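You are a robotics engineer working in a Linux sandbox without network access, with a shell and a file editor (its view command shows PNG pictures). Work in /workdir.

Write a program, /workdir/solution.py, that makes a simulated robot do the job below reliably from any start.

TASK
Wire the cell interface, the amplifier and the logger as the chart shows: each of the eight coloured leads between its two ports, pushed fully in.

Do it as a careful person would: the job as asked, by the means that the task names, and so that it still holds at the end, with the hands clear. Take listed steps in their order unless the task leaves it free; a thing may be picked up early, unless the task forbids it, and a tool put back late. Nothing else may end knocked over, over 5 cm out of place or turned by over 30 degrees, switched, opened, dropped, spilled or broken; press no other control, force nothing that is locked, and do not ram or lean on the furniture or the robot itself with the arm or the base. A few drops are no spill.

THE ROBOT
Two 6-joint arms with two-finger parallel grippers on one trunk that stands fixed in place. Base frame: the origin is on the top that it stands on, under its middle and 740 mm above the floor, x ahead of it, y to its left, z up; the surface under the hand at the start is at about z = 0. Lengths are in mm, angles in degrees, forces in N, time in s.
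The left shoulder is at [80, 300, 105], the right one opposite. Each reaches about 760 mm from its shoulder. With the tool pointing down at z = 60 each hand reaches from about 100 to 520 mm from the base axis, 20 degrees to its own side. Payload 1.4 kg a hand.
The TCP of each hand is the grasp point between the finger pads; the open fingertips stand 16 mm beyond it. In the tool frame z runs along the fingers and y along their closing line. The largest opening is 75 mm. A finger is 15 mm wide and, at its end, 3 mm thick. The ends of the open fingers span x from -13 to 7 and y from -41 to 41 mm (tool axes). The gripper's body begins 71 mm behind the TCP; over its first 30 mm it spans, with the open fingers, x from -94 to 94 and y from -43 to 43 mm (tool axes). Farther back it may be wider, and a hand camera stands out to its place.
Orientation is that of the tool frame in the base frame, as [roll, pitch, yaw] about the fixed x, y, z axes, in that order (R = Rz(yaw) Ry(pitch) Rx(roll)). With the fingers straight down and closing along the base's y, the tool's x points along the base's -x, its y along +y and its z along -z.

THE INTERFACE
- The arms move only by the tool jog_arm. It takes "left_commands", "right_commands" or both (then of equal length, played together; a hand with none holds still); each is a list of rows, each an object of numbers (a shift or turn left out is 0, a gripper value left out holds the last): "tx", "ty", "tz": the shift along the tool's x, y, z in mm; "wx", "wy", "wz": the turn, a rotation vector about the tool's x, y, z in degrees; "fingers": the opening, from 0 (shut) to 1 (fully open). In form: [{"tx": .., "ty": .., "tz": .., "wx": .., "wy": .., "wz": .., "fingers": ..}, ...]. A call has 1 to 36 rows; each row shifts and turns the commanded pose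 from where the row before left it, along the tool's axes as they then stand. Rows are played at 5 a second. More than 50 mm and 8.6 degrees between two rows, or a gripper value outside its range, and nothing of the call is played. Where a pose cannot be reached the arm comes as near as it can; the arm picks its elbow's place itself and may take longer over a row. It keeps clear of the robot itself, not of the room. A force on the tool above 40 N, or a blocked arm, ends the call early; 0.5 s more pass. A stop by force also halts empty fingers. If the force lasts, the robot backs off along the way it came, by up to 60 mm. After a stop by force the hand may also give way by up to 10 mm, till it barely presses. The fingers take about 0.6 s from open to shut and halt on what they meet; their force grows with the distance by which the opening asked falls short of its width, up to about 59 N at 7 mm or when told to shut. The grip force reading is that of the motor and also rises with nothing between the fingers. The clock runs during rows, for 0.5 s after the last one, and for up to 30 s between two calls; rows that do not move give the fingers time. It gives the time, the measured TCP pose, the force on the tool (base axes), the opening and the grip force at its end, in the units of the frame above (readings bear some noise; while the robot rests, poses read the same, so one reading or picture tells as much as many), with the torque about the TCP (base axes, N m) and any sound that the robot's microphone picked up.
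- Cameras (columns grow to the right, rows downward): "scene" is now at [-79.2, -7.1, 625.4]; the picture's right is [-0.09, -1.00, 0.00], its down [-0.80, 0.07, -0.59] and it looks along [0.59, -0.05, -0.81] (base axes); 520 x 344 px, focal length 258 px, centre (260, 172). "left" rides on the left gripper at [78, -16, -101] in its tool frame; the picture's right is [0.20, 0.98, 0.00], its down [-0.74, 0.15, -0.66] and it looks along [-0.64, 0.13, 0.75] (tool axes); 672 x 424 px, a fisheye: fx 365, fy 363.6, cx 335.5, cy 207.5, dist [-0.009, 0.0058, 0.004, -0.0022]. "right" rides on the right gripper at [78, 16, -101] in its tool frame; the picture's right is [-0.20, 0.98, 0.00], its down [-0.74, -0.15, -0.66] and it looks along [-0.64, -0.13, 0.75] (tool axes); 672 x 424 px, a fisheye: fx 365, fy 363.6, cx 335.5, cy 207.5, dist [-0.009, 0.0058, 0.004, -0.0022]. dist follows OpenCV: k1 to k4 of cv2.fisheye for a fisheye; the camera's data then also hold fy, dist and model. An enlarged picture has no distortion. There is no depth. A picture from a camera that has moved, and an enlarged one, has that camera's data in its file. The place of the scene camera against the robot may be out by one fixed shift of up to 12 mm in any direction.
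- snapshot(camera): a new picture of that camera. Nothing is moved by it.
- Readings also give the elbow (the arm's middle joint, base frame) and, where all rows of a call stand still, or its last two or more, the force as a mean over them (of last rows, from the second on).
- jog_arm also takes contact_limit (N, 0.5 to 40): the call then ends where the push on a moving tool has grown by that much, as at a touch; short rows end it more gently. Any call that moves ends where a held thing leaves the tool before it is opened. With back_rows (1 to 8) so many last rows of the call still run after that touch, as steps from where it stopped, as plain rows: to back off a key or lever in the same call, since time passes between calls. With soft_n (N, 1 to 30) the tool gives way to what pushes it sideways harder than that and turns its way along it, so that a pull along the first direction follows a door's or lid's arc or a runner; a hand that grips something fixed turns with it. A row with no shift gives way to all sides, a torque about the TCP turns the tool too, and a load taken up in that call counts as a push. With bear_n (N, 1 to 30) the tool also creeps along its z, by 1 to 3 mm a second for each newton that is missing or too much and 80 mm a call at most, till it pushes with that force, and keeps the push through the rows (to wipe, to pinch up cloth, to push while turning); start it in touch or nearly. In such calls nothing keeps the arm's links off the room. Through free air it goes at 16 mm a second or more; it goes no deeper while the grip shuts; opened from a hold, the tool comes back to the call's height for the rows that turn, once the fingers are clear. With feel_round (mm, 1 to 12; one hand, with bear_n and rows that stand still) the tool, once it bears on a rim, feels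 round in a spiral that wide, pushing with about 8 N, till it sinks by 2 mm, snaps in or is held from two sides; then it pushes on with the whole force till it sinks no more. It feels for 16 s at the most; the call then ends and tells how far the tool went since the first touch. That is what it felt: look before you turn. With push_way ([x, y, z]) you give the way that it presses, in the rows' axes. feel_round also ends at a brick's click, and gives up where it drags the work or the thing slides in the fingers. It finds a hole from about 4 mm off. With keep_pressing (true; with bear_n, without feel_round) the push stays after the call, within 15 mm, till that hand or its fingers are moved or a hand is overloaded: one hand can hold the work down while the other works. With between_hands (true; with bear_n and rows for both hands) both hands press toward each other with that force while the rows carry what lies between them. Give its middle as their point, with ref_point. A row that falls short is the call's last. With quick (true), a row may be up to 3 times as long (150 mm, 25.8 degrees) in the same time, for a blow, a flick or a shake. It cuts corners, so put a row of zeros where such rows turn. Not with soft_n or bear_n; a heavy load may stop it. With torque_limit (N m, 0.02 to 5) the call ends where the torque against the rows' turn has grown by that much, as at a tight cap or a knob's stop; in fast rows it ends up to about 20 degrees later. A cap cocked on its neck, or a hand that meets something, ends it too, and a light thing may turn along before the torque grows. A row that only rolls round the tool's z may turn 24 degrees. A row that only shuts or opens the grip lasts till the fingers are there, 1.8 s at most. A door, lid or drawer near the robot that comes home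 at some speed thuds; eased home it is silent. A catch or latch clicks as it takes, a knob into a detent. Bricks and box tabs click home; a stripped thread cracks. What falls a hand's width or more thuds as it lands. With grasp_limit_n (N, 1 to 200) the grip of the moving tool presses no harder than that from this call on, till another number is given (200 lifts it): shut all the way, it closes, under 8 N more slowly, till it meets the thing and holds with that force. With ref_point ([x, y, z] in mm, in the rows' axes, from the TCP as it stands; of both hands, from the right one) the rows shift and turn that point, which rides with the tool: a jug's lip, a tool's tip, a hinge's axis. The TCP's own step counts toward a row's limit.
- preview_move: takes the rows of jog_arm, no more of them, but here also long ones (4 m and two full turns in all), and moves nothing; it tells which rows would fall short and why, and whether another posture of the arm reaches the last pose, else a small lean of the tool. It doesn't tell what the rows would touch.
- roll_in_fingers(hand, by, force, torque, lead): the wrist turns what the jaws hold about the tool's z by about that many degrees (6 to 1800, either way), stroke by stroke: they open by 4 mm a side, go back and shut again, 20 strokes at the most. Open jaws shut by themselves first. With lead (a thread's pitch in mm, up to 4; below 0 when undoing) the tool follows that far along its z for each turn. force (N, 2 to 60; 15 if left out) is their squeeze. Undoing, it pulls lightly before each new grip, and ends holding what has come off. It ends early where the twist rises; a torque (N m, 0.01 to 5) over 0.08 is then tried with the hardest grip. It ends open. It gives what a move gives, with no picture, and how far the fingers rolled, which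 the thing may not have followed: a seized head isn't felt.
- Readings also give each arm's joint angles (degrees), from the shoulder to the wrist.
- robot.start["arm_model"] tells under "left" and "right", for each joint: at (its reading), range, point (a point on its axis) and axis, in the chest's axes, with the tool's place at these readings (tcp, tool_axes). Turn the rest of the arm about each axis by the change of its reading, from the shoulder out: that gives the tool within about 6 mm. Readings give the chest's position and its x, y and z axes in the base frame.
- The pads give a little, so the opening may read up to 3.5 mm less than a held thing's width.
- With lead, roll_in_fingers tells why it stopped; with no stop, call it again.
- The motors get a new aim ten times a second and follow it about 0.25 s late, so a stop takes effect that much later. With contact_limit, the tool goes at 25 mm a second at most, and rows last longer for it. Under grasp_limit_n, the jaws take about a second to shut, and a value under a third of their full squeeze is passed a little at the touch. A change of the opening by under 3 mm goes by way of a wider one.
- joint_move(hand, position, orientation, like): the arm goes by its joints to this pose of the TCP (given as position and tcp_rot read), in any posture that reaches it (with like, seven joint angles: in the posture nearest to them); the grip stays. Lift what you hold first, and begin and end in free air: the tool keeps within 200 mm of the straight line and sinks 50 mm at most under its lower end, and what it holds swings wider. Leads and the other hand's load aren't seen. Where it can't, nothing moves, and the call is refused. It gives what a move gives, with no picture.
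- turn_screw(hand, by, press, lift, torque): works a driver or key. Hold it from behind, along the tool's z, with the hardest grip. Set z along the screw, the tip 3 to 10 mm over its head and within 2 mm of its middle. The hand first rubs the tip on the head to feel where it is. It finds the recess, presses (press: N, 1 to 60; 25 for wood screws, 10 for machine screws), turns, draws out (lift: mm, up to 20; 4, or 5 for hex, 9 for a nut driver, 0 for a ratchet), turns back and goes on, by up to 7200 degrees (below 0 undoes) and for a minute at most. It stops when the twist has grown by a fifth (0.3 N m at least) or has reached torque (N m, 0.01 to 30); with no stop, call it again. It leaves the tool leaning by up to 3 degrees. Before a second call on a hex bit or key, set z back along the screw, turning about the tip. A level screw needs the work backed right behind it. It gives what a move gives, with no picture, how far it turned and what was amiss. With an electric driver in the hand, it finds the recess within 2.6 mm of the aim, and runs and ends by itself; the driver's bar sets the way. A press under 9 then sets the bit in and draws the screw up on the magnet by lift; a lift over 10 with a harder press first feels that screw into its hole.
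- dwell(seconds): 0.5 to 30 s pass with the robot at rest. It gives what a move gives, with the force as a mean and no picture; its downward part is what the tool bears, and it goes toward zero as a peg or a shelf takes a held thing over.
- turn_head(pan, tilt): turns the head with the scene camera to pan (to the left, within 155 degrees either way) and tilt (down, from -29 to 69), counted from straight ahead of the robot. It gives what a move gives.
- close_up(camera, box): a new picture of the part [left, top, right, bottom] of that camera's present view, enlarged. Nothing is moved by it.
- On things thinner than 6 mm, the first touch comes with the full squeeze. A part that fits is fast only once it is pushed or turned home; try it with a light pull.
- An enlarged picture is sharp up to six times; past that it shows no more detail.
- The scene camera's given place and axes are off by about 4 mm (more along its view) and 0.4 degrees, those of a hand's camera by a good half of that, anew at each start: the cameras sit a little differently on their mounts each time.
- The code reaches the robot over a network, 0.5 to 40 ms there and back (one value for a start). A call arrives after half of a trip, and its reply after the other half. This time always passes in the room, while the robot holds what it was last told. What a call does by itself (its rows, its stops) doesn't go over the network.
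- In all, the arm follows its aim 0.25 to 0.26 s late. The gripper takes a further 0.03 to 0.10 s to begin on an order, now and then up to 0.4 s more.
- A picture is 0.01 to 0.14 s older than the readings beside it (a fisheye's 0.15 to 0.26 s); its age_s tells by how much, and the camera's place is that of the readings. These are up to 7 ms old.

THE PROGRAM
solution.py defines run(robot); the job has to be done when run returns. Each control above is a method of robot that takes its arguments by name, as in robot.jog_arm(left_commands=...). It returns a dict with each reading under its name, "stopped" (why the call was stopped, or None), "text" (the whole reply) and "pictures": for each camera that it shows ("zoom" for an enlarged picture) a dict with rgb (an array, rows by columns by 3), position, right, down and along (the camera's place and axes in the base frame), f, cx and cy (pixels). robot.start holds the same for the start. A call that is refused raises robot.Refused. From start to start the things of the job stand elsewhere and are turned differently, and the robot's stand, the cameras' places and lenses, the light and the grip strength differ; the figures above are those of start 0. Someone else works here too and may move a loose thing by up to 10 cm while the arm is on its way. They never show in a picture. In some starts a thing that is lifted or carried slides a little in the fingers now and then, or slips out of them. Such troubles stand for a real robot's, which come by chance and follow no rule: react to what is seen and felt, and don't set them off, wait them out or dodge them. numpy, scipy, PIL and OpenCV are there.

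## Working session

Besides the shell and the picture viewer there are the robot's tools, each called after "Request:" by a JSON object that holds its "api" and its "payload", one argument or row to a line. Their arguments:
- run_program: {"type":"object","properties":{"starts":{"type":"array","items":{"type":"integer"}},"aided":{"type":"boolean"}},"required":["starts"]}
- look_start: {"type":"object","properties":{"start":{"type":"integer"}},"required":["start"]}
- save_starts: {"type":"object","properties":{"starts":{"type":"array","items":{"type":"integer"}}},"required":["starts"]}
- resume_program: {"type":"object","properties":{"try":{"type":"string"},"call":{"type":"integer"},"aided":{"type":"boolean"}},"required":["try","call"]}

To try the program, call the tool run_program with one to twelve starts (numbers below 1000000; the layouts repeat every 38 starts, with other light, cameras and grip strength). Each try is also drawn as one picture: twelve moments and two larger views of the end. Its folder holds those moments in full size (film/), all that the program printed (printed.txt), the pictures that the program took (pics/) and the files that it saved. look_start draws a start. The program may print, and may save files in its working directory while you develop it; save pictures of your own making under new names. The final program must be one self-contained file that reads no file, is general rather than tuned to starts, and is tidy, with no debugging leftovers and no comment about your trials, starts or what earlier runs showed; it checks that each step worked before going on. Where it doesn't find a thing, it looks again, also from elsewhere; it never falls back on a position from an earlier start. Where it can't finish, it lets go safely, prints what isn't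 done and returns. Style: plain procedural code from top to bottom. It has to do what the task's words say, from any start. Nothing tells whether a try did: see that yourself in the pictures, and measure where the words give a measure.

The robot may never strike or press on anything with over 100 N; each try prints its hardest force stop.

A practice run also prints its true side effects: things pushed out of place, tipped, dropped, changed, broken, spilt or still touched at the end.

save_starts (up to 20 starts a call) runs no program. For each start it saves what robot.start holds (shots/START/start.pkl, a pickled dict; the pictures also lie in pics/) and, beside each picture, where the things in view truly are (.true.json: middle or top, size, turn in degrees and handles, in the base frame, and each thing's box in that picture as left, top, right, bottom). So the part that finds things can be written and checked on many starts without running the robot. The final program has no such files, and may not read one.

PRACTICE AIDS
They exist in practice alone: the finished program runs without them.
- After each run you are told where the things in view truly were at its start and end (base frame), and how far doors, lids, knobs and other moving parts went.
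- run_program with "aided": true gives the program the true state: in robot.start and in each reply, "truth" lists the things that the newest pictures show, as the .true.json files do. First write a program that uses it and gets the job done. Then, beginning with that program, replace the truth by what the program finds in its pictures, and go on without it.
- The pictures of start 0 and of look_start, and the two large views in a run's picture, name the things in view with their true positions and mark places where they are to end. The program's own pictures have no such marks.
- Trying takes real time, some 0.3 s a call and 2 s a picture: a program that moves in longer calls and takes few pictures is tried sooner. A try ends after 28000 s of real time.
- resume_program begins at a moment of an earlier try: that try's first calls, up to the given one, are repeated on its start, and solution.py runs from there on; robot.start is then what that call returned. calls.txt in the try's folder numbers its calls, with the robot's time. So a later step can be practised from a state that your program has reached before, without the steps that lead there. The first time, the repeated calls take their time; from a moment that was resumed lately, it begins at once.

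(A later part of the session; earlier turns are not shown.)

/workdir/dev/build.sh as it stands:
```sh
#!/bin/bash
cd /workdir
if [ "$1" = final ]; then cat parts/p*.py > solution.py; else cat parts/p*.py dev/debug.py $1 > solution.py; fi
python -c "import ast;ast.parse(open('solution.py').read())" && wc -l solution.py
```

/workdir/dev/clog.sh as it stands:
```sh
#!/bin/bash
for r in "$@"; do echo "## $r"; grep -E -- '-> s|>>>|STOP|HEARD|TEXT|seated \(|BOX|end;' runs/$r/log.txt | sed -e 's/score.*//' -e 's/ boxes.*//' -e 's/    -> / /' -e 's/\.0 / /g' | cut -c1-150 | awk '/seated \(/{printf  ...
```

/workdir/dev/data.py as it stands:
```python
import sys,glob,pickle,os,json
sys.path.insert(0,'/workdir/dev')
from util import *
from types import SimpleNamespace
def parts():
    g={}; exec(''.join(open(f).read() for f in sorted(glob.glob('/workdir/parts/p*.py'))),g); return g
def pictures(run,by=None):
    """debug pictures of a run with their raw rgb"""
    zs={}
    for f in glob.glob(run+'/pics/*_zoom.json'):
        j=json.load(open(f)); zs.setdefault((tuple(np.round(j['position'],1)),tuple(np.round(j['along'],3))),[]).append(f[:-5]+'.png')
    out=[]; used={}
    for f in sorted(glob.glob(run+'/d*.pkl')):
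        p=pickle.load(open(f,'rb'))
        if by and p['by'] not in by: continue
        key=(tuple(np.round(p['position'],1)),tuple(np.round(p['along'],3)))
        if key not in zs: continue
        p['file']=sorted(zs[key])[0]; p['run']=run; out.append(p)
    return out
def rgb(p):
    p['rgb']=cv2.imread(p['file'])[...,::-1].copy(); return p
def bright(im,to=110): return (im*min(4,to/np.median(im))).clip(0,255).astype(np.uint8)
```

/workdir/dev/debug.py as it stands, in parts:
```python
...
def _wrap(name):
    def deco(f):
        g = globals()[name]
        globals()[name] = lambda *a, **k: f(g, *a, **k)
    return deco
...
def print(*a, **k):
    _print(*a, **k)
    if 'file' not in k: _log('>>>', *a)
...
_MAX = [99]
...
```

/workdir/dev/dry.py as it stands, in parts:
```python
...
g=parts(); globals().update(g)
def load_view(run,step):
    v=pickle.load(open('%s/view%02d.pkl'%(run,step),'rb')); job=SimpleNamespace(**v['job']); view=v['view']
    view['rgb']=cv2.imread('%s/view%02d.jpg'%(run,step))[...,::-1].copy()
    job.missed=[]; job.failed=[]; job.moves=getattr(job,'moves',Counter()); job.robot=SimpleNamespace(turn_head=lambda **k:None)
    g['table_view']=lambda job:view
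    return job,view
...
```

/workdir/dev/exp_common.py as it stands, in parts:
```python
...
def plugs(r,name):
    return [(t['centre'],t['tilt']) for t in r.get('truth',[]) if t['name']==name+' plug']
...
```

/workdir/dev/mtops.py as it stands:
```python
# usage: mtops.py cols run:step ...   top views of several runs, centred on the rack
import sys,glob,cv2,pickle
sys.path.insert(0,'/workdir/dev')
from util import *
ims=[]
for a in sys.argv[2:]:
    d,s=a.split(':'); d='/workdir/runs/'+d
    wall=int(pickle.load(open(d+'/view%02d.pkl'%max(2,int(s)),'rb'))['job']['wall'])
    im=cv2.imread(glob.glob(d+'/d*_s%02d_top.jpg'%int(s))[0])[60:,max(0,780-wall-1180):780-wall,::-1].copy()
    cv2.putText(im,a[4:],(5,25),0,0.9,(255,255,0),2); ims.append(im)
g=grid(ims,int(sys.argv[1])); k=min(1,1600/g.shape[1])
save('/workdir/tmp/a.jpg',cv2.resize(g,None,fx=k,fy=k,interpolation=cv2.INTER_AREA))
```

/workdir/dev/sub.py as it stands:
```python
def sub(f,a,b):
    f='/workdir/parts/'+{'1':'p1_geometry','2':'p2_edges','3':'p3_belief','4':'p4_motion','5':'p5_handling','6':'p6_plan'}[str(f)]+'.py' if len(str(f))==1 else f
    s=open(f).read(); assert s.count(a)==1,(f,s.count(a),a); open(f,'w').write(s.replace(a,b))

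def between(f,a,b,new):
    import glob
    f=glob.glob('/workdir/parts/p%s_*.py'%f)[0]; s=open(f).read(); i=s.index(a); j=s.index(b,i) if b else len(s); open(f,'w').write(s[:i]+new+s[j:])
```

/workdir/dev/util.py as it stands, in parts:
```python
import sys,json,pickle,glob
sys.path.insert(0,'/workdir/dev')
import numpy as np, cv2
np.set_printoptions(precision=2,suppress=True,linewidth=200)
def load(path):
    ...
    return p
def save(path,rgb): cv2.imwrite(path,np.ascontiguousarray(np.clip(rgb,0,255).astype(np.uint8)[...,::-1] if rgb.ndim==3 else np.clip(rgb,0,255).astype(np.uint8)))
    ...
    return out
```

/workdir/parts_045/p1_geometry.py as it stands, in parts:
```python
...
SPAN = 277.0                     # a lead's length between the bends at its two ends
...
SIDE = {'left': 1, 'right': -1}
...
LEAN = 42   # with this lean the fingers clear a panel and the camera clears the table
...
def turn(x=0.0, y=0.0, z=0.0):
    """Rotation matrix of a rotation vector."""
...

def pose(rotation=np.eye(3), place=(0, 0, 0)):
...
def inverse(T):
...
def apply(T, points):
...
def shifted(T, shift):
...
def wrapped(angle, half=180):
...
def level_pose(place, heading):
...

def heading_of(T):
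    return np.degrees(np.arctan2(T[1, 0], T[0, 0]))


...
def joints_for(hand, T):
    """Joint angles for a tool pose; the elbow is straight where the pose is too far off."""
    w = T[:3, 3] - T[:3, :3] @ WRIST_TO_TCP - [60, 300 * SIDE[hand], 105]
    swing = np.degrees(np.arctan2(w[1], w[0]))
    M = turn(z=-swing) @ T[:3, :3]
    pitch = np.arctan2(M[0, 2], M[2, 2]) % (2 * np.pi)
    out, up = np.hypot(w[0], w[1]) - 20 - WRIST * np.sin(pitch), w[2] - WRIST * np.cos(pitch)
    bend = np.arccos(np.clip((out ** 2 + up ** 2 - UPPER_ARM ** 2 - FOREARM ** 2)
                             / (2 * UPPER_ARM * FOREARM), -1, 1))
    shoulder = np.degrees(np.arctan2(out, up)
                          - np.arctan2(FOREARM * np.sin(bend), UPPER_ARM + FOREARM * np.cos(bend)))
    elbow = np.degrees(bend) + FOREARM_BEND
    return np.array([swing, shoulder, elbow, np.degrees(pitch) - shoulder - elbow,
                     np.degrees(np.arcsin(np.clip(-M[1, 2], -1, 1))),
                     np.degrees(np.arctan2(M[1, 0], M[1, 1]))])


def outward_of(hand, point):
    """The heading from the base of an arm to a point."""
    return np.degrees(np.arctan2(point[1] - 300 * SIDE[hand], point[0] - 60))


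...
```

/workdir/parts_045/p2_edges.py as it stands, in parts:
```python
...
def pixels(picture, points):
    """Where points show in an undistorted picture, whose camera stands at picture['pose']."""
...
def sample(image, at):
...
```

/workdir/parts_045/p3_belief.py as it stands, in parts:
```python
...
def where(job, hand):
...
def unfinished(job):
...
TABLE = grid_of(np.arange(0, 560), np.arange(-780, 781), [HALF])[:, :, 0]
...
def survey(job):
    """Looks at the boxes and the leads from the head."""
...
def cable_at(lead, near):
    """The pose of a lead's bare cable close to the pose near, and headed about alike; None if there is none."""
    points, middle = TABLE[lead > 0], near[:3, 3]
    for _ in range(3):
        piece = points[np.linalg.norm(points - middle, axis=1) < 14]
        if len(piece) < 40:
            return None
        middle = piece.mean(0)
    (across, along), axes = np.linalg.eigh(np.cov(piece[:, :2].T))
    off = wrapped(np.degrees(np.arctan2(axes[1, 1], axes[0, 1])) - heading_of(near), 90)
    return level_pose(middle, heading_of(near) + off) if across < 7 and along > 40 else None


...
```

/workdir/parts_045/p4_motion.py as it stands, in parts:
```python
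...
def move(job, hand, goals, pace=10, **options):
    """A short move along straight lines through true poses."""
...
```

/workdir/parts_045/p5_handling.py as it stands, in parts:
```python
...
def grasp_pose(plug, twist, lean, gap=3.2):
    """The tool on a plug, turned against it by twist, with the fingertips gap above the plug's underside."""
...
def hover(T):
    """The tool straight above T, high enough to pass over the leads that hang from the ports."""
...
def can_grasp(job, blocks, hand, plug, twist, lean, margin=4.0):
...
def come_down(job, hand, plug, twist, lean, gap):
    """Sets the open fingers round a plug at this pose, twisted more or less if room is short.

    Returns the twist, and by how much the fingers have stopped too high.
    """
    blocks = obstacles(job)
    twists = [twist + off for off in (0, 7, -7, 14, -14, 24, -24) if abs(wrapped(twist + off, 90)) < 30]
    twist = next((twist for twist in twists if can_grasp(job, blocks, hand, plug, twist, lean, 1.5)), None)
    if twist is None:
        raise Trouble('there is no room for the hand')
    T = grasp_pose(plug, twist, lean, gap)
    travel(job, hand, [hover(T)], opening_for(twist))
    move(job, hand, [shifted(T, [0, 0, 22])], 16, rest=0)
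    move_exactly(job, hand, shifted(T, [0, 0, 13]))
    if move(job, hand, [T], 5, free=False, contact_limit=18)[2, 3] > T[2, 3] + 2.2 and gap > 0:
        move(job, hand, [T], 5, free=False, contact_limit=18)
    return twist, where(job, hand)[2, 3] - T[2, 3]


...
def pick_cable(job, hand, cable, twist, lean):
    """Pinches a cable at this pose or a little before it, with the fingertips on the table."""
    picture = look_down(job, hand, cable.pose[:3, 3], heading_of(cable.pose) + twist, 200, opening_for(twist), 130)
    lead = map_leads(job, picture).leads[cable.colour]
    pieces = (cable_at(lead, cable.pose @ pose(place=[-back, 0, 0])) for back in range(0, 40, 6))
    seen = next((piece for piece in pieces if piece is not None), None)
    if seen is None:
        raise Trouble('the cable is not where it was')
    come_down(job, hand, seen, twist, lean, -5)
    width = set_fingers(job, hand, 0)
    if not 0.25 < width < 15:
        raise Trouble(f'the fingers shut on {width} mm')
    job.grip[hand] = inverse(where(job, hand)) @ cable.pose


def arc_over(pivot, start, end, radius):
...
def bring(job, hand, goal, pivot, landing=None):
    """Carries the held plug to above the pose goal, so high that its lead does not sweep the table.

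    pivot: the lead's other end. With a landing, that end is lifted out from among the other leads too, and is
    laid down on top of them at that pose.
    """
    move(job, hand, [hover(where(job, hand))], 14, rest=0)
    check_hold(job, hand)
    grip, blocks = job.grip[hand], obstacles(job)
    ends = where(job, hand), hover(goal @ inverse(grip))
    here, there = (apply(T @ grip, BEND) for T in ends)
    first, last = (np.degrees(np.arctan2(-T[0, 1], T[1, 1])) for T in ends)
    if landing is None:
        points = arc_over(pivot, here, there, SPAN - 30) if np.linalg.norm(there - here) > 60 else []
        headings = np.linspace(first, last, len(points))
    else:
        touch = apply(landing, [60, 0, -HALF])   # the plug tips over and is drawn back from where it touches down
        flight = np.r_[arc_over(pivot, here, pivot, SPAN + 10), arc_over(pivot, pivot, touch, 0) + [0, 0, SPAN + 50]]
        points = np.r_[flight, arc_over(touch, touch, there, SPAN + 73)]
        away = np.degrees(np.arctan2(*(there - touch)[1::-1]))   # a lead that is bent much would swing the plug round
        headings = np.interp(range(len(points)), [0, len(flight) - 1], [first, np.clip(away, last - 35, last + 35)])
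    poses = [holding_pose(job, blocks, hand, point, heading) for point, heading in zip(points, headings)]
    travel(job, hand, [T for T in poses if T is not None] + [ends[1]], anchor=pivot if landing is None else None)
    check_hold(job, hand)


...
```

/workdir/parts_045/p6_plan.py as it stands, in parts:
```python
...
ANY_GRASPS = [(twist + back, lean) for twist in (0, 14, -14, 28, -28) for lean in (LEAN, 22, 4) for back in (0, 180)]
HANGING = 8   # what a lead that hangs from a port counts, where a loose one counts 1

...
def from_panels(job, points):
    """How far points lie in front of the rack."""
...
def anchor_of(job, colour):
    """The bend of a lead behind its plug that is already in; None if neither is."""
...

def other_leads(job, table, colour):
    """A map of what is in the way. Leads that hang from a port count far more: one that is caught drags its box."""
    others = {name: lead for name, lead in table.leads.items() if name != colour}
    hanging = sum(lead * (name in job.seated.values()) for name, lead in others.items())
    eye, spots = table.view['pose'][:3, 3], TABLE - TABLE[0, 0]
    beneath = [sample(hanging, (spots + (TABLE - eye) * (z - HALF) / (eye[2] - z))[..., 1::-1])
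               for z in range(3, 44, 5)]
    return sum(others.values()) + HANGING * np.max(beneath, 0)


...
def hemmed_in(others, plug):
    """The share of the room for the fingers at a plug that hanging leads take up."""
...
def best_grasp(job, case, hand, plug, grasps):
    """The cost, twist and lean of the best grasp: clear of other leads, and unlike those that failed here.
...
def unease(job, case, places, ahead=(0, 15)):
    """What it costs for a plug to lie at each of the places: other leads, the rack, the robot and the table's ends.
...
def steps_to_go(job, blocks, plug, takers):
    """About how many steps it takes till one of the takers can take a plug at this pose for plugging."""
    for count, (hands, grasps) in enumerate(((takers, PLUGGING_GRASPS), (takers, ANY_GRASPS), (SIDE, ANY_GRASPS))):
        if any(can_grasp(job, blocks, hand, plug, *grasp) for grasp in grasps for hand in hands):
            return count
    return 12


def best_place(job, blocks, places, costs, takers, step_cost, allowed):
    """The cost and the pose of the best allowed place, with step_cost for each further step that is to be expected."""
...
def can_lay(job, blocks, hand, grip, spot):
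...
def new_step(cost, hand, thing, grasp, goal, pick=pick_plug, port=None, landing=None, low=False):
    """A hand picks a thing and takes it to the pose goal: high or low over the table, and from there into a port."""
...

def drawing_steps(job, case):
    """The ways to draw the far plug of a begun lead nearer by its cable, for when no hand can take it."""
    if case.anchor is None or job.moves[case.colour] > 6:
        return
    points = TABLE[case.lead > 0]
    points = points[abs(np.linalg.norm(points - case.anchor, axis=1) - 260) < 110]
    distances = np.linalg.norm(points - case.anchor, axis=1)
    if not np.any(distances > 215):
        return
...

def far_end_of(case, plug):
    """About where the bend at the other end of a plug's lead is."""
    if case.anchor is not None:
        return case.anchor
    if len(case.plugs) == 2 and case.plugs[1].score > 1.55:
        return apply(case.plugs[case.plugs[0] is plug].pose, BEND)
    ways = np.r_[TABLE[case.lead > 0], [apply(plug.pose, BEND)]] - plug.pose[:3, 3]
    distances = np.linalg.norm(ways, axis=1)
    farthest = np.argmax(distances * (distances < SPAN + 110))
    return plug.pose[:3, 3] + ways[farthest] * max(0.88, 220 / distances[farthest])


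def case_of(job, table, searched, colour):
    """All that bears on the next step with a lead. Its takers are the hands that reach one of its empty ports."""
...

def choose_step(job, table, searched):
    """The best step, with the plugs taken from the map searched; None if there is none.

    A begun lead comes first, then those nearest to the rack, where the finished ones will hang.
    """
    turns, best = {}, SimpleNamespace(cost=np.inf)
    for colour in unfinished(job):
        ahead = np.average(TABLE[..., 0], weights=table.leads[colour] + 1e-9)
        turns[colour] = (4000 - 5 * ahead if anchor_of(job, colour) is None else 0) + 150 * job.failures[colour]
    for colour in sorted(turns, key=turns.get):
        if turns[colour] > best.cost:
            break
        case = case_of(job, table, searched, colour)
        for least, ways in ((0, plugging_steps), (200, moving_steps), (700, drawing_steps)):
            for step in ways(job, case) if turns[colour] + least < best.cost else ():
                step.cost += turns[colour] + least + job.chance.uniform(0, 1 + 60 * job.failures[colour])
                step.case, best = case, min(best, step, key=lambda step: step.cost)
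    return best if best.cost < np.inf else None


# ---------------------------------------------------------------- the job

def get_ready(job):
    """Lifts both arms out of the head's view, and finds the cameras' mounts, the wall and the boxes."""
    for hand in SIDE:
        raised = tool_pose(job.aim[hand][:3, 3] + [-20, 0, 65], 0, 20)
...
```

View /workdir/tmp/a.jpg

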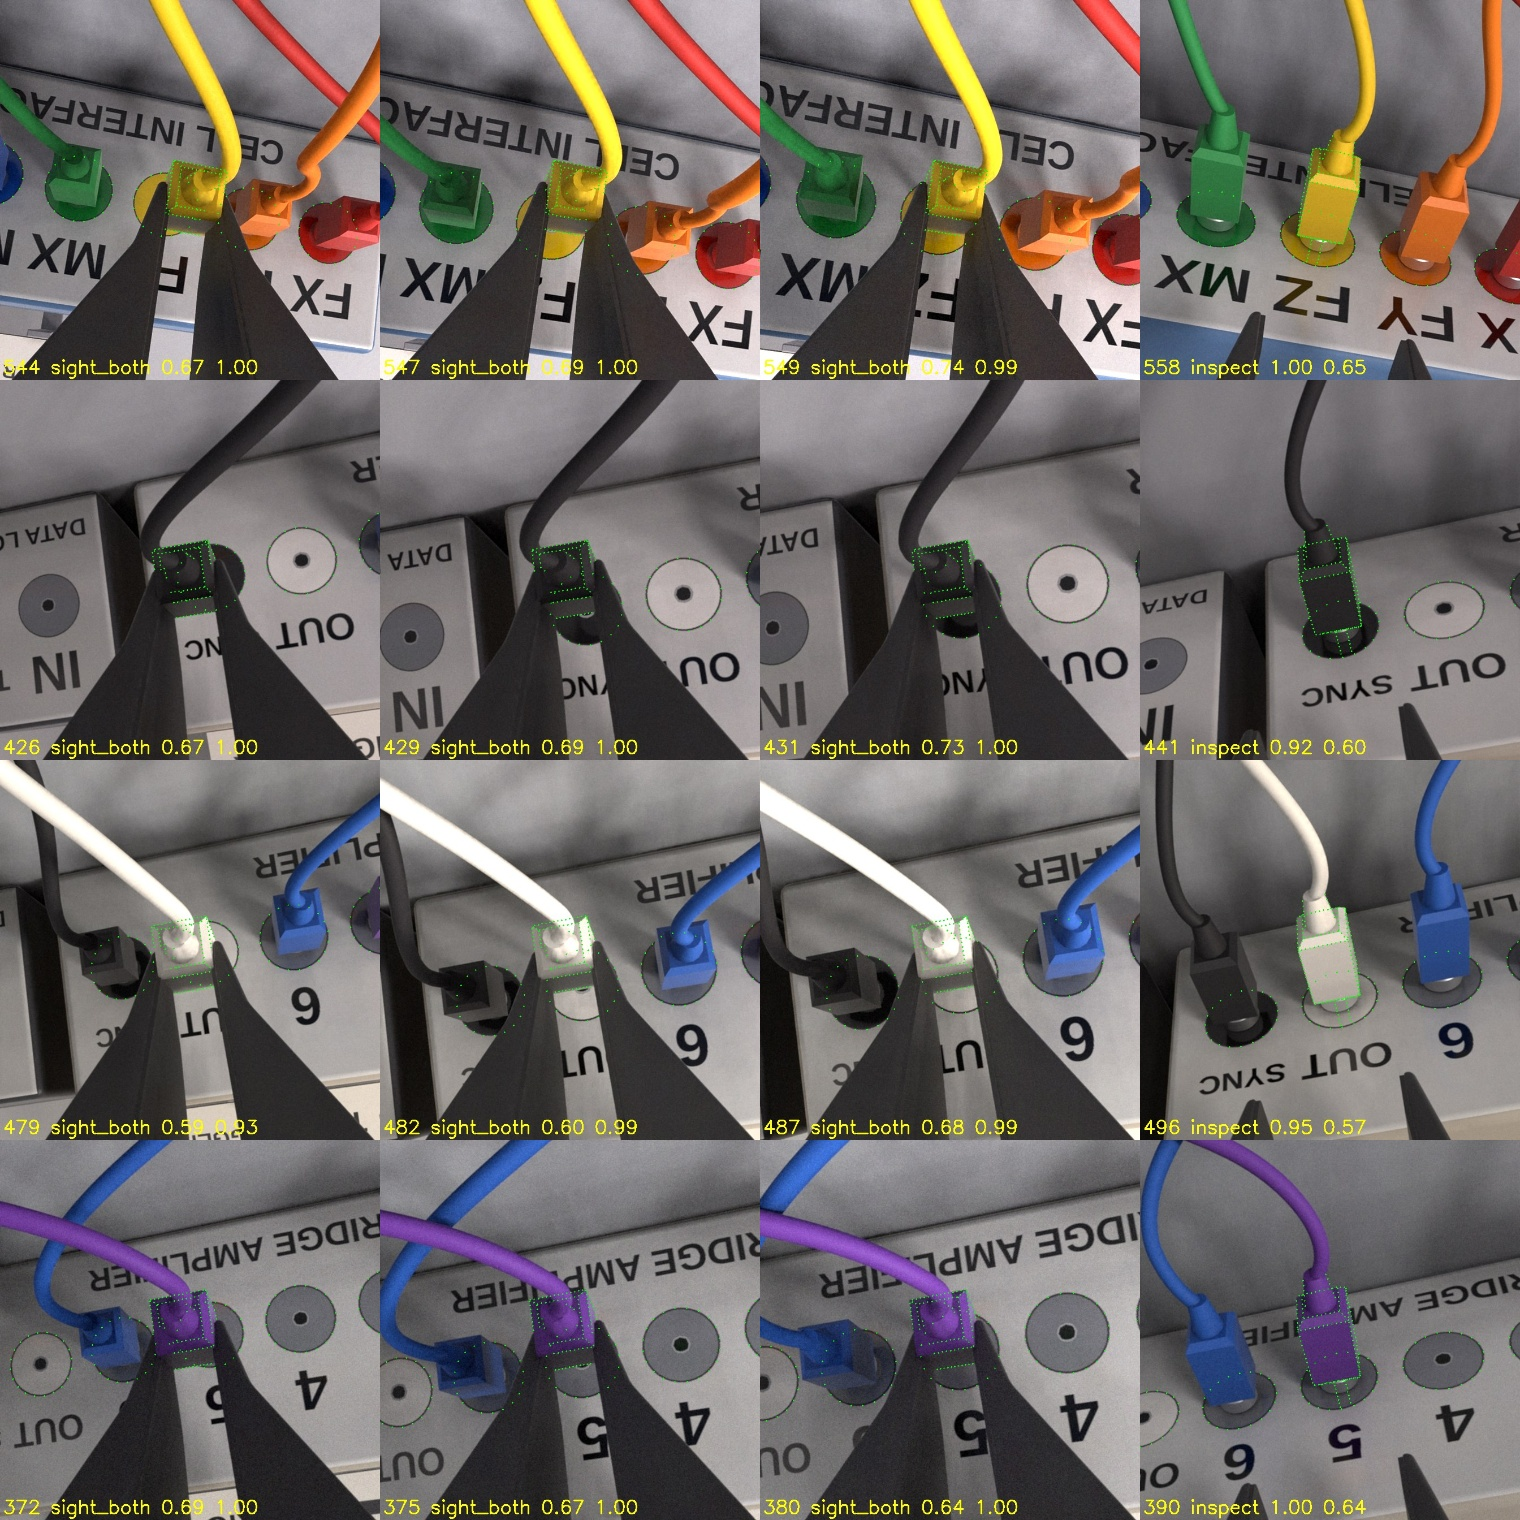

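```bash
cd /workdir && python - <<'E'
import sys; sys.path.insert(0,'dev')
from sub import *
between(6,"def drawing_steps","def far_end_of",'''def loose_ends(case):
    """The points of a lead that are in view and nearest to its loose plugs."""
    points = TABLE[case.lead > 0]
    ends = [np.median(points, 0) if case.anchor is None else case.anchor]
    for _ in case.ports:
        distances = np.linalg.norm(points - ends[-1], axis=1)
        ends.append(points[np.argmax(distances * (distances < SPAN + 120))])
    return ends[1:]


def pinches(case, end):
    """Poses on a cable where it lies free on the table, headed toward one end of it and not far from there."""
    points = TABLE[case.lead > 0]
    lengths = np.linalg.norm(points - end, axis=1)
    for index in lengths.argsort()[:np.sum(lengths < 190):70]:
        cable = cable_at(case.lead, level_pose(points[index], bearing(end - points[index])))
        if cable is not None and not hemmed_in(case.others, cable) and from_anchor(case, points[index]) > 110:
            yield cable


def drawing_steps(job, case):
    """The ways to draw a plug into the open by its cable."""
    if not case.lead.any() or job.moves[case.colour] > 7:
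        return
    for end in loose_ends(case):
        for cable, hand in product(pinches(case, end), SIDE):
            grasp, length = best_grasp(job, case, hand, cable, CABLE_GRASPS), np.linalg.norm(end - cable[:3, 3])
            goals = [shifted(cable, far * turn(z=way)[:, 0]) for far, way in product((70, 130), range(0, 360, 24))]
            goals = [goal for goal in goals if np.linalg.norm(end - goal[:3, 3]) > length + 35
                     and from_anchor(case, goal[:3, 3]) <= from_anchor(case, cable[:3, 3])]
            if grasp is None or not goals:
                continue
            grip = inverse(grasp_pose(cable, *grasp[1:])) @ cable
            places = [level_pose(goal[:3, 3], bearing(end - goal[:3, 3])) @ pose(place=[length, 0, 0])
                      for goal in goals]

            def goal_for(place):
                return pose(cable[:3, :3], apply(place, [-length, 0, 0]))

            costs = unease(job, case, places) / 3 + unease(job, case, goals) / 6
            cost, place = best_place(job, case.blocks, places, costs, case.takers, 20, lambda T: all(
                can_lay(job, case.blocks, hand, grip, spot) for spot in (goal_for(T), (goal_for(T) + cable) / 2)))
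            if place is not None:
                yield new_step(cost + 100 * job.moves[case.colour] + length / 2, hand,
                               SimpleNamespace(colour=case.colour, pose=cable, score=2), grasp, goal_for(place),
                               pick=pick_cable, low=True)


''')
sub(6,'''def other_leads(''','''def from_anchor(case, point):
    return np.inf if case.anchor is None else np.linalg.norm(point - case.anchor)


def other_leads(''')
sub(6,'''HANGING = 8''','''CABLE_GRASPS = [(twist + back, lean) for twist in (0, 25, -25, 50, -50) for lean in (LEAN, 22, 4) for back in (0, 180)]
OUT_OF_REACH = 12   # the steps that are counted for a plug that no hand can take
HANGING = 8''')
sub(6,"    return 12\n","    return OUT_OF_REACH\n")
sub(1,'''def heading_of(T):
    return np.degrees(np.arctan2(T[1, 0], T[0, 0]))''','''def bearing(way):
    return np.degrees(np.arctan2(way[1], way[0]))


def heading_of(T):
    return bearing(T[:, 0])''')
sub(1,"    swing = np.degrees(np.arctan2(w[1], w[0]))","    swing = bearing(w)")
sub(1,"    return np.degrees(np.arctan2(point[1] - 300 * SIDE[hand], point[0] - 60))","    return bearing([point[0] - 60, point[1] - 300 * SIDE[hand]])")
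sub(3,"wrapped(np.degrees(np.arctan2(axes[1, 1], axes[0, 1])) - heading_of(near), 90)","wrapped(bearing(axes[:, 1]) - heading_of(near), 90)")
sub(5,"away = np.degrees(np.arctan2(*(there - touch)[1::-1]))   #","away = bearing(there - touch)   #")
sub(5,"(np.degrees(np.arctan2(-T[0, 1], T[1, 1])) for T in ends)","(bearing([T[1, 1], -T[0, 1]]) for T in ends)")
sub(5,'''    twists = [twist + off for off in (0, 7, -7, 14, -14, 24, -24) if abs(wrapped(twist + off, 90)) < 30]
''','''    twists = [twist + off for off in (0, 7, -7, 14, -14, 24, -24) if not off or abs(wrapped(twist + off, 90)) < 30]
''')
sub(5,'''    job.grip[hand] = inverse(where(job, hand)) @ cable.pose
''','''    job.grip[hand] = inverse(where(job, hand)) @ cable.pose
    move(job, hand, [hover(where(job, hand))], 14, rest=0)
''')
sub(5,'''"""Pinches a cable at this pose or a little before it, with the fingertips on the table."""''','''"""Pinches a cable at this pose or a little before it, with the fingertips on the table, and lifts it."""''')
between(6,"def choose_step","# ---------------------------------------------------------------- the job",'''def choose_step(job, table, searched):
    """The best step, with the plugs taken from the map searched; None if there is none.

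    A lead that is begun or was moved comes first, then those nearest to the rack, where the finished ones will hang.
    """
    turns, best = {}, SimpleNamespace(cost=np.inf)
    for colour in unfinished(job):
        ahead = np.average(TABLE[..., 0], weights=table.leads[colour] + 1e-9)
        turns[colour] = 150 * job.failures[colour]
        if anchor_of(job, colour) is None:
            turns[colour] += 1000 if job.moves[colour] else 4000 - 5 * ahead
    for colour in sorted(turns, key=turns.get):
        if turns[colour] > best.cost:
            break
        case = case_of(job, table, searched, colour)
        stuck = all(steps_to_go(job, case.blocks, plug.pose, case.takers) == OUT_OF_REACH for plug in case.plugs)
        drawing = 0 if stuck else 1500 if case.anchor is None else 700
        for least, ways in ((0, plugging_steps), (200, moving_steps), (drawing, drawing_steps)):
            for step in ways(job, case) if turns[colour] + least < best.cost else ():
                step.cost += turns[colour] + least + job.chance.uniform(0, 1 + 60 * job.failures[colour])
                step.case, best = case, min(best, step, key=lambda step: step.cost)
    return best if best.cost < np.inf else None


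''')
E
python dev/dry.py 045_start94:7 045_start94:14 045_start94:16 045_start75:4 045_start75:6 045_start75:10 045_start68:20 041_start35:30 2>&1 | grep -v rows
```

```text
045_start94:7 red [182. -49.] -78 left (0, 42) cost 1089 (1, 1) pick_plug False [ 347. -123.] (array([189., 119.]), 85) cpu 1.2 1.6
045_start94:14 white [ 179. -348.] -118 right (0, 22) cost 728 None pick_cable True [ 243. -377.] False cpu 1.1 0.5
045_start94:16 white [ 176. -356.] -110 right (0, 22) cost 585 None pick_cable True [ 240. -385.] False cpu 1.1 0.5
045_start75:4 red [372. 358.] 84 left (0, 42) cost 2246 (1, 1) pick_plug False [364. -67.] (array([300., 192.]), 65) cpu 1.1 6.3
045_start75:6 orange [ 318. -538.] -84 right (0, 42) cost 2481 (1, 0) pick_plug False [363. -34.] (array([ 299., -293.]), -65) cpu 1.1 4.3
045_start75:10 white [292. 342.] 81 left (0, 42) cost 2932 None pick_plug False [178. -95.] (array([270., 250.]), 75) cpu 1.1 3.2
045_start68:20 green [164. -22.] 81 left (180, 42) cost 1271 None pick_cable True [ 151. -151.] False cpu 0.8 0.7
Traceback (most recent call last):
  File "/workdir/dev/dry.py", line 15, in <module>
    run,step=a.split(':'); job,view=load_view('runs/'+run,int(step))
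                                    ~~~~~~~~~^^^^^^^^^^^^^^^^^^^^^^^
  File "/workdir/dev/dry.py", line 7, in load_view
    v=pickle.load(open('%s/view%02d.pkl'%(run,step),'rb')); job=SimpleNamespace(**v['job']); view=v['view']
                  ~~~~^^^^^^^^^^^^^^^^^^^^^^^^^^^^^^^^^^^
FileNotFoundError: [Errno 2] No such file or directory: 'runs/041_start35/view30.pkl'
```

```bash
cd /workdir && cat > tmp/dr.py <<'E'
import sys; sys.path.insert(0,'/workdir/dev')
from dry import *
job,view=load_view('runs/'+sys.argv[1],int(sys.argv[2])); table=survey(job); case=case_of(job,table,table,sys.argv[3])
print(case.anchor, [p.pose[:2,3] for p in case.plugs], job.belief[42:].round())
for end in loose_ends(case):
  print('end',end)
  for c in pinches(case,end):
    print(c[:2,3].round(),round(heading_of(c)),round(from_panels(job,[c[:3,3]])[0]),[(h,[(tw+b,l) for tw in (0,25,-25,50,-50,65,-65) for l in (42,22,4) for b in (0,180) if can_grasp(job,case.blocks,h,c,tw+b,l)]) for h in SIDE])
im=bright(sample(view['rgb'],pixels(view,TABLE))).copy(); im[case.lead>0]=(0,255,255); im[(case.others>4)&(case.lead==0)]//=2
save('tmp/a.jpg',im[::-1,::-1][40:,100:-100])
E
python tmp/dr.py 045_start75 4 black
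```

```text
None [array([ 397.5, -339.5]), array([398.,  31.])] [ 410.  187.    0.  412.  -35.    0.  409. -328.   -9.]
end [ 391. -354.    7.]
[ 390. -337.] -89 17 [('left', []), ('right', [])]
[ 390. -335.] -92 17 [('left', []), ('right', [])]
[ 393. -314.] -93 18 [('left', []), ('right', [])]
[ 392. -297.] -82 21 [('left', []), ('right', [])]
[ 389. -282.] -77 24 [('left', []), ('right', [(65, 42)])]
[ 386. -267.] -81 27 [('left', []), ('right', [(65, 42)])]
[ 384. -250.] -85 29 [('left', []), ('right', [])]
[ 384. -237.] -90 29 [('left', []), ('right', [])]
[ 384. -229.] -94 29 [('left', []), ('right', [])]
end [396.  42.   7.]
[391.  -3.] 83 20 [('left', []), ('right', [])]
[388. -19.] 74 24 [('left', [(-65, 42)]), ('right', [(-65, 42)])]
[383. -35.] 73 29 [('left', [(-50, 42), (-65, 42)]), ('right', [(-50, 42), (-65, 42)])]
[379. -51.] 79 33 [('left', [(-50, 42), (-65, 42)]), ('right', [(-50, 42), (-65, 42)])]
[377. -67.] 86 35 [('left', [(245, 42), (-65, 42)]), ('right', [(-50, 42), (245, 42), (-65, 42)])]
[377. -82.] 94 35 [('left', [(230, 42), (245, 42)]), ('right', [(230, 42), (245, 42), (-65, 42)])]
[379. -93.] 100 34 [('left', [(230, 42), (245, 42)]), ('right', [(230, 42), (245, 42), (-65, 42)])]
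[ 382. -110.] 104 30 [('left', [(230, 42), (245, 42)]), ('right', [(230, 42), (245, 42)])]
[ 388. -135.] 100 25 [('left', [(245, 42)]), ('right', [(245, 42)])]
```

View /workdir/tmp/a.jpg

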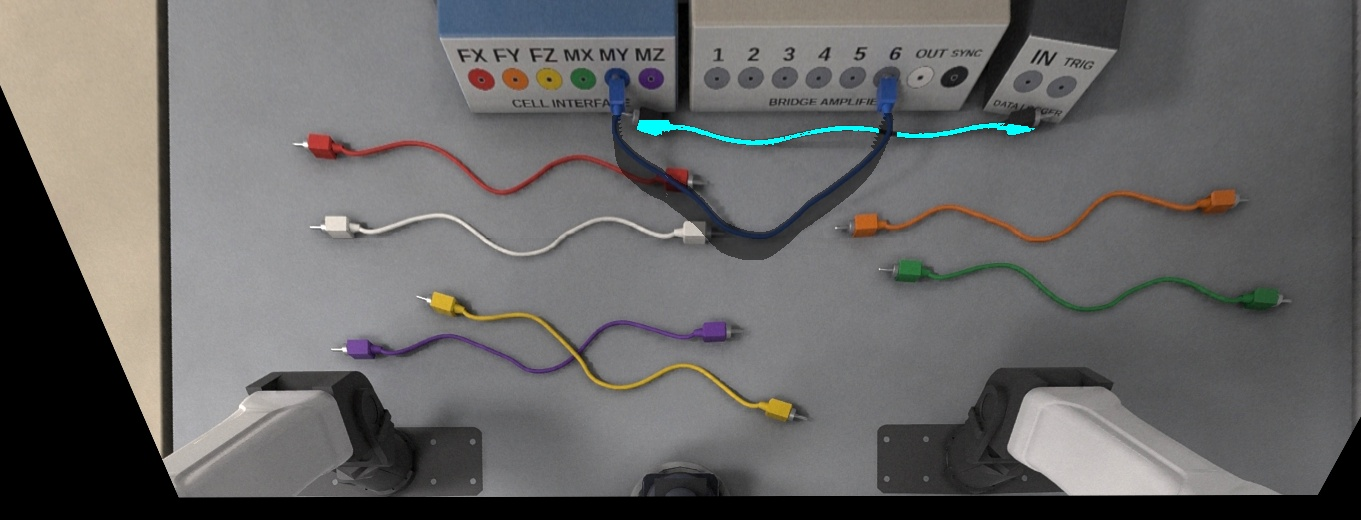

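```bash
cd /workdir && python - <<'E'
import sys; sys.path.insert(0,'dev')
from sub import *
sub(6,"drawing = 0 if stuck else","drawing = -700 if stuck else")
E
python dev/dry.py 045_start75:4 045_start75:6 045_start75:8 045_start75:10 045_start75:17 045_start68:20 2>&1 | grep -v rows
cat > tmp/exp_draw2.py <<'E'
_MAX[0] = 8
CABLE_GRASPS = [g for g in CABLE_GRASPS if abs(wrapped(g[0], 90)) > 40]
for _name in ('plugging_steps', 'moving_steps'):
    @_wrap(_name)
    def _(g, job, case):
        return ()
@_wrap('do_step')
def _(g, job, step):
    g(job, step); job.failures[step.case.colour] += 30
@_wrap('drawing_steps')
def _(g, job, case):
    job.failures[case.colour] = 0 if job.failures[case.colour] < 20 else job.failures[case.colour]
    return g(job, case)
E
dev/build.sh tmp/exp_draw2.py
```

```text
045_start75:4 black [ 382. -110.] 104 left (230, 42) cost 1676 None pick_cable True [ 317. -222.] False cpu 1.2 4.4
045_start75:6 orange [ 318. -538.] -84 right (0, 42) cost 2481 (1, 0) pick_plug False [363. -34.] (array([ 299., -293.]), -65) cpu 1.2 4.3
045_start75:8 green [ 248. -228.] 84 right (0, 42) cost 2838 (1, 2) pick_plug False [363. -98.] (array([ 243., -351.]), -77) cpu 1.1 4.5
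045_start75:10 white [292. 342.] 81 left (0, 42) cost 2932 None pick_plug False [178. -95.] (array([270., 250.]), 75) cpu 1.1 3.4
045_start75:17 no step
045_start68:20 green [164. -22.] 81 left (180, 42) cost 1271 None pick_cable True [ 151. -151.] False cpu 1.1 1.0
1951 solution.py
```

Request:
{"api": "run_program", "payload": {
  "starts": [75,94,71,41]
}}

```text
start 75: the program ran to its end; ended at 345 s after 234 calls; force stops 0; side effects: none; picture: runs/049_start75/film.png
truly, at the start (base frame, mm): yellow lead middle [161.0, 68.0, 5.0]; yellow plug middle [217.0, 239.0, 7.0], turned -115.0 degrees; yellow plug middle [107.0, -104.0, 7.0], turned -129.0 degrees; purple lead middle [176.0, 141.0, 3.0]; purple plug middle [171.0, 323.0, 7.0], turned -67.0 degrees; purple plug middle [187.0, -40.0, 7.0], turned -115.0 degrees; white lead middle [290.0, 161.0, 3.0]; white plug middle [293.0, 344.0, 7.0], turned -70.0 degrees; white plug middle [286.0, -21.0, 7.0], turned -106.0 degrees; red lead middle [357.0, 178.0, 3.0]; red plug middle [374.0, 360.0, 7.0], turned -79.0 degrees; red plug middle [338.0, -3.0, 7.0], turned -115.0 degrees; green lead middle [232.0, -408.0, 3.0]; green plug middle [247.0, -225.0, 7.0], turned -74.0 degrees; green plug middle [216.0, -589.0, 7.0], turned -110.0 degrees; black lead middle [342.0, -196.0, 4.0]
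truly, at the end (base frame, mm): yellow lead middle [209.0, 58.0, 9.0]; yellow plug middle [211.0, 234.0, 7.0], turned -30.0 degrees; yellow plug middle [283.0, -102.0, 8.0], turned -75.0 degrees; purple lead middle [173.0, 143.0, 3.0]; purple plug middle [171.0, 324.0, 7.0], turned -77.0 degrees; purple plug middle [164.0, -35.0, 7.0], turned -109.0 degrees; white lead middle [251.0, 176.0, 3.0]; white plug middle [295.0, 341.0, 7.0], turned 87.0 degrees; white plug middle [237.0, 4.0, 7.0], turned 170.0 degrees; red lead middle [291.0, 146.0, 4.0]; red plug middle [321.0, 319.0, 7.0], turned -118.0 degrees; red plug middle [341.0, -23.0, 7.0], turned -103.0 degrees; green lead middle [210.0, -427.0, 3.0]; green plug middle [298.0, -287.0, 7.0], turned 63.0 degrees; green plug middle [225.0, -593.0, 7.0], turned 100.0 degrees; black lead middle [316.0, -188.0, 4.0]
purple lead: the fingers shut on 0.0 mm
stopped: enough
not done, or not seen to be fully in: red, orange, yellow, green, blue, purple, white, black

start 94: the program ran to its end; ended at 338 s after 222 calls; force stops 0; side effects: sc yellow lead is still touched; picture: runs/049_start94/film.png
truly, at the start (base frame, mm): yellow lead middle [137.0, 27.0, 3.0]; yellow plug middle [153.0, 209.0, 7.0], turned -81.0 degrees; yellow plug middle [120.0, -154.0, 7.0], turned -117.0 degrees; purple lead middle [251.0, 93.0, 3.0]; purple plug middle [253.0, 276.0, 7.0], turned -77.0 degrees; purple plug middle [248.0, -89.0, 7.0], turned -112.0 degrees; white lead middle [192.0, 4.0, 3.0]; white plug middle [191.0, 187.0, 7.0], turned -69.0 degrees; white plug middle [191.0, -178.0, 7.0], turned -105.0 degrees; red lead middle [374.0, 84.0, 3.0]; red plug middle [426.0, 259.0, 7.0], turned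 -62.0 degrees; red plug middle [368.0, -102.0, 7.0], turned -141.0 degrees; green lead middle [233.0, -405.0, 3.0]; green plug middle [231.0, -222.0, 7.0], turned -68.0 degrees; green plug middle [232.0, -587.0, 7.0], turned -105.0 degrees; black lead middle [336.0, -474.0, 3.0]
truly, at the end (base frame, mm): yellow lead middle [246.0, 324.0, 568.0]; yellow plug middle [252.0, 338.0, 379.0], turned -91.0 degrees; purple lead middle [261.0, 126.0, 3.0]; purple plug middle [258.0, 303.0, 7.0], turned -78.0 degrees; purple plug middle [322.0, -42.0, 7.0], turned -82.0 degrees; white lead middle [201.0, 45.0, 3.0]; white plug middle [187.0, 225.0, 7.0], turned -63.0 degrees; white plug middle [190.0, -137.0, 7.0], turned -117.0 degrees; red lead middle [297.0, 165.0, 3.0]; red plug middle [345.0, 320.0, 7.0], turned -16.0 degrees; red plug middle [348.0, -3.0, 7.0], turned -93.0 degrees; green lead middle [243.0, -394.0, 5.0]; green plug middle [343.0, -254.0, 7.0], turned -158.0 degrees; green plug middle [237.0, -562.0, 7.0], turned -20.0 degrees; black lead middle [257.0, -411.0, 7.0]; black plug middle [341.0, -287.0, 7.0], turned 53.0 degrees
orange lead: there is no room for the hand
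stopped: enough
not done, or not seen to be fully in: red, orange, yellow, green, blue, purple, white, black

start 71: the program ran to its end; ended at 335 s after 231 calls; force stops 0; side effects: none; picture: runs/049_start71/film.png
truly, at the start (base frame, mm): yellow lead middle [102.0, 42.0, 3.0]; yellow plug middle [127.0, 223.0, 7.0], turned -84.0 degrees; yellow plug middle [76.0, -138.0, 7.0], turned -119.0 degrees; purple lead middle [255.0, 90.0, 3.0]; purple plug middle [239.0, 272.0, 7.0], turned -71.0 degrees; purple plug middle [270.0, -91.0, 7.0], turned -106.0 degrees; white lead middle [309.0, 121.0, 3.0]; white plug middle [309.0, 304.0, 7.0], turned -69.0 degrees; white plug middle [307.0, -61.0, 7.0], turned -106.0 degrees; red lead middle [406.0, 122.0, 3.0]; red plug middle [444.0, 300.0, 7.0], turned -84.0 degrees; red plug middle [370.0, -57.0, 7.0], turned -123.0 degrees; green lead middle [181.0, -337.0, 3.0]; green plug middle [216.0, -158.0, 7.0], turned -80.0 degrees; green plug middle [145.0, -516.0, 7.0], turned -117.0 degrees; black lead middle [363.0, -493.0, 3.0]
truly, at the end (base frame, mm): yellow lead middle [204.0, 21.0, 5.0]; yellow plug middle [212.0, 179.0, 7.0], turned -67.0 degrees; yellow plug middle [86.0, -107.0, 7.0], turned -100.0 degrees; purple lead middle [199.0, 55.0, 3.0]; purple plug middle [258.0, 210.0, 7.0], turned 9.0 degrees; purple plug middle [243.0, -107.0, 7.0], turned 143.0 degrees; white lead middle [239.0, 51.0, 5.0]; white plug middle [286.0, 227.0, 7.0], turned -113.0 degrees; white plug middle [265.0, -122.0, 7.0], turned -134.0 degrees; red lead middle [351.0, 141.0, 3.0]; red plug middle [393.0, 312.0, 7.0], turned -78.0 degrees; red plug middle [371.0, -33.0, 7.0], turned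 -95.0 degrees; green lead middle [174.0, -338.0, 3.0]; green plug middle [207.0, -159.0, 7.0], turned -85.0 degrees; green plug middle [144.0, -518.0, 7.0], turned -115.0 degrees; black lead middle [297.0, -406.0, 3.0]
green lead: the fingers shut on 0.0 mm
stopped: enough
not done, or not seen to be fully in: red, orange, yellow, green, blue, purple, white, black

start 41: the program ran to its end; ended at 336 s after 229 calls; force stops 0; side effects: none; picture: runs/049_start41/film.png
truly, at the start (base frame, mm): yellow lead middle [190.0, 288.0, 3.0]; yellow plug middle [178.0, 471.0, 7.0], turned -72.0 degrees; yellow plug middle [200.0, 106.0, 7.0], turned -108.0 degrees; purple lead middle [261.0, 320.0, 3.0]; purple plug middle [268.0, 503.0, 7.0], turned -78.0 degrees; purple plug middle [252.0, 138.0, 7.0], turned -114.0 degrees; white lead middle [305.0, 310.0, 3.0]; white plug middle [304.0, 493.0, 7.0], turned -69.0 degrees; white plug middle [304.0, 128.0, 7.0], turned -106.0 degrees; red lead middle [373.0, 288.0, 3.0]; red plug middle [403.0, 470.0, 7.0], turned -25.0 degrees; red plug middle [383.0, 105.0, 7.0], turned -124.0 degrees; green lead middle [123.0, -84.0, 3.0]; green plug middle [64.0, 89.0, 7.0], turned -50.0 degrees; green plug middle [181.0, -257.0, 7.0], turned -87.0 degrees; black lead middle [214.0, -172.0, 3.0]
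truly, at the end (base frame, mm): yellow lead middle [159.0, 293.0, 3.0]; yellow plug middle [177.0, 474.0, 7.0], turned -89.0 degrees; yellow plug middle [170.0, 112.0, 7.0], turned -115.0 degrees; purple lead middle [213.0, 342.0, 3.0]; purple plug middle [263.0, 488.0, 7.0], turned -97.0 degrees; purple plug middle [282.0, 199.0, 7.0], turned -70.0 degrees; white lead middle [294.0, 259.0, 6.0]; white plug middle [277.0, 437.0, 7.0], turned 178.0 degrees; white plug middle [353.0, 92.0, 7.0], turned -12.0 degrees; red lead middle [291.0, 387.0, 4.0]; red plug middle [340.0, 549.0, 7.0], turned -22.0 degrees; red plug middle [338.0, 218.0, 7.0], turned -64.0 degrees; green lead middle [174.0, 19.0, 6.0]; green plug middle [49.0, 100.0, 7.0], turned 119.0 degrees; green plug middle [181.0, -140.0, 7.0], turned -142.0 degrees; black lead middle [213.0, -181.0, 3.0]
black lead: the fingers shut on 0.0 mm
yellow lead: the fingers shut on 0.0 mm
stopped: enough
not done, or not seen to be fully in: red, orange, yellow, green, blue, purple, white, black
```

```bash
cd /workdir && dev/clog.sh 049_start94 049_start75 049_start71 049_start41 | grep -v STOP | cut -c1-130; grep -E "lay down|-> s" runs/049_start94/log.txt | cut -c1-100; python dev/mtops.py 2 049_start94:{2,3,4,5,6,7,8,9,10}
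```

```text
## 049_start94

[40 t48] s2 red [404. 223.] 65 left grasp -50 42 cost 3790 DRAW to [298.8 299.5] 65  cpu 13.6
[64 t91] s3 blue [ 348. -536.] -108 right grasp 50 42 cost 3888 DRAW to [ 221.3 -508.8] -108  cpu 9.4
[88 t131] s4 black [ 335. -612.] -94 right grasp 50 42 cost 4037 DRAW to [ 270.4 -499.6] -94  cpu 6.8
[112 t168] s5 purple [233. -47.] -105 left grasp 50 42 cost 4454 DRAW to [254.7  19.3] -105  cpu 9.3
[136 t206] s6 orange [ 281. -150.] 57 left grasp -50 42 cost 4505 DRAW to [215.8 -37. ] 57  cpu 8.3
[138 t223] >>> orange lead: there is no room for the hand
[149 t231] s7 green [ 223. -292.] 110 right grasp -50 22 cost 4609 DRAW to [ 286.6 -320.6] 110  cpu 4.1
[173 t264] s8 white [ 175. -137.] -102 left grasp -50 42 cost 4763 DRAW to [196.8 -70.7] -102  cpu 4.7
[197 t300] s9 yellow [ 107. -117.] -103 left grasp -50 42 cost 5041 DRAW to [194.1 -20.3] -103  cpu 2.3
[207 t322] TEXT ['left hand out of reach, approached as far as the arm can: row 11 (row 11: joint 6 at its end (1 is at the should
[222 t336] >>> stopped: enough
[222 t336] >>> not done, or not seen to be fully in: red, orange, yellow, green, blue, purple, white, black
[222 t336] end; real 426 s, cpu 82 s
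## 049_start75

[44 t51] s2 blue [ 382. -453.] -86 right grasp 50 42 cost 3779 DRAW to [ 313.4 -467.7] -86  cpu 13.5
[68 t94] s3 black [365. -54.] 70 right grasp -50 42 cost 3838 DRAW to [238.2 -81.5] 70  cpu 9.8
[92 t134] s4 red [368. 330.] 81 left grasp -50 42 cost 3861 DRAW to [311.2 288.4] 81  cpu 7.0
[116 t169] s5 orange [ 314. -511.] -82 right grasp -50 22 cost 4160 DRAW to [ 245.2 -496.1] -82  cpu 7.2
[140 t207] s6 white [286.  27.] -105 left grasp 50 42 cost 4386 DRAW to [217.2  41.8] -105  cpu 8.7
[164 t244] s7 green [ 243. -268.] 105 right grasp -50 42 cost 4490 DRAW to [ 265.  -334.3] 105  cpu 4.1
[188 t278] s8 purple [184.  -3.] -87 left grasp -50 42 cost 4746 DRAW to [ 224.4 -126.7] -87  cpu 7.0
[196 t302] >>> purple lead: the fingers shut on 0 mm
[210 t311] s9 yellow [125. -54.] -127 left grasp 50 42 cost 4829 DRAW to [254.6 -53.6] -127  cpu 2.8
[234 t344] >>> stopped: enough
[234 t344] >>> not done, or not seen to be fully in: red, orange, yellow, green, blue, purple, white, black
[234 t344] end; real 419 s, cpu 86 s
## 049_start71

[42 t46] s2 red [429. 270.] 72 left grasp -50 42 cost 3635 DRAW to [360.4 284.6] 72  cpu 13.5
[66 t89] s3 blue [ 405. -501.] -72 right grasp 50 42 cost 3690 DRAW to [ 336.7 -515.7] -72  cpu 9.6
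[90 t127] s4 black [ 341. -636.] -107 right grasp 50 42 cost 3922 DRAW to [ 327.3 -506.2] -107  cpu 8.2
[114 t165] s5 orange [ 295. -244.] 72 right grasp -50 42 cost 4261 DRAW to [ 287.4 -313.4] 72  cpu 7.3
[138 t200] s6 white [303.  64.] -62 left grasp -50 42 cost 4324 DRAW to [197.7 -12.8] -62  cpu 6.8
[162 t237] s7 purple [233. 244.] 88 left grasp -50 42 cost 4449 DRAW to [225.7 174. ] 88  cpu 4.1
[186 t273] s8 green [ 199. -193.] 79 right grasp 50 22 cost 4801 DRAW to [ 269.1 -192.6] 79  cpu 2.9
[194 t291] >>> green lead: the fingers shut on 0 mm
[207 t300] s9 yellow [113. 186.] 84 right grasp 50 42 cost 5176 DRAW to [232.  133.6] 84  cpu 2.3
[231 t334] >>> stopped: enough
[231 t334] >>> not done, or not seen to be fully in: red, orange, yellow, green, blue, purple, white, black
[231 t334] end; real 400 s, cpu 80 s
## 049_start41

[42 t50] s2 red [391. 421.] 78 left grasp -50 22 cost 3783 DRAW to [325.6 533.5] 78  cpu 15.2
[66 t94] s3 orange [ 406. -412.] -69 right grasp 50 42 cost 3824 DRAW to [ 398.9 -342.6] -69  cpu 11.1
[90 t134] s4 blue [310. -31.] 93 right grasp -50 42 cost 4065 DRAW to [244.7  81.4] 93  cpu 8.7
[114 t173] s5 white [294. 160.] -88 left grasp 50 42 cost 4223 DRAW to [280.7  30.7] -88  cpu 6.7
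[138 t208] s6 purple [244. 174.] -100 left grasp 50 22 cost 4396 DRAW to [266.  240.6] -100  cpu 6.5
[162 t243] s7 black [ 184. -207.] -67 left grasp -50 42 cost 4568 DRAW to [ 205.4 -140.1] -67  cpu 5.7
[170 t264] >>> black lead: the fingers shut on 0 mm
[183 t273] s8 yellow [183. 137.] -67 left grasp -50 42 cost 4780 DRAW to [229.6 188.8] -67  cpu 2.8
[191 t292] >>> yellow lead: the fingers shut on 0 mm
[205 t302] s9 green [ 153. -217.] -88 left grasp -50 42 cost 5092 DRAW to [192.7 -93. ] -88  cpu 3.1
[229 t335] >>> stopped: enough
[229 t335] >>> not done, or not seen to be fully in: red, orange, yellow, green, blue, purple, white, black
[229 t335] end; real 415 s, cpu 84 s
[40 t48]    -> s2 red [404. 223.] 65 left grasp -50 42 cost 3790 DRAW to [298.8 299.5] 65  cpu 13.6
[49 t80]   lay down, width 1.7
[64 t91]    -> s3 blue [ 348. -536.] -108 right grasp 50 42 cost 3888 DRAW to [ 221.3 -508.8] -108  
[73 t119]   lay down, width 1.2
[88 t131]    -> s4 black [ 335. -612.] -94 right grasp 50 42 cost 4037 DRAW to [ 270.4 -499.6] -94  
[97 t156]   lay down, width 1.5
[112 t168]    -> s5 purple [233. -47.] -105 left grasp 50 42 cost 4454 DRAW to [254.7  19.3] -105  c
[121 t194]   lay down, width 1.4
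[136 t206]    -> s6 orange [ 281. -150.] 57 left grasp -50 42 cost 4505 DRAW to [215.8 -37. ] 57  cp
[149 t231]    -> s7 green [ 223. -292.] 110 right grasp -50 22 cost 4609 DRAW to [ 286.6 -320.6] 110
[158 t252]   lay down, width 0.9
[173 t264]    -> s8 white [ 175. -137.] -102 left grasp -50 42 cost 4763 DRAW to [196.8 -70.7] -102 
[182 t288]   lay down, width 1.5
[197 t300]    -> s9 yellow [ 107. -117.] -103 left grasp -50 42 cost 5041 DRAW to [194.1 -20.3] -103
[206 t322]   lay down, width 0.0
```

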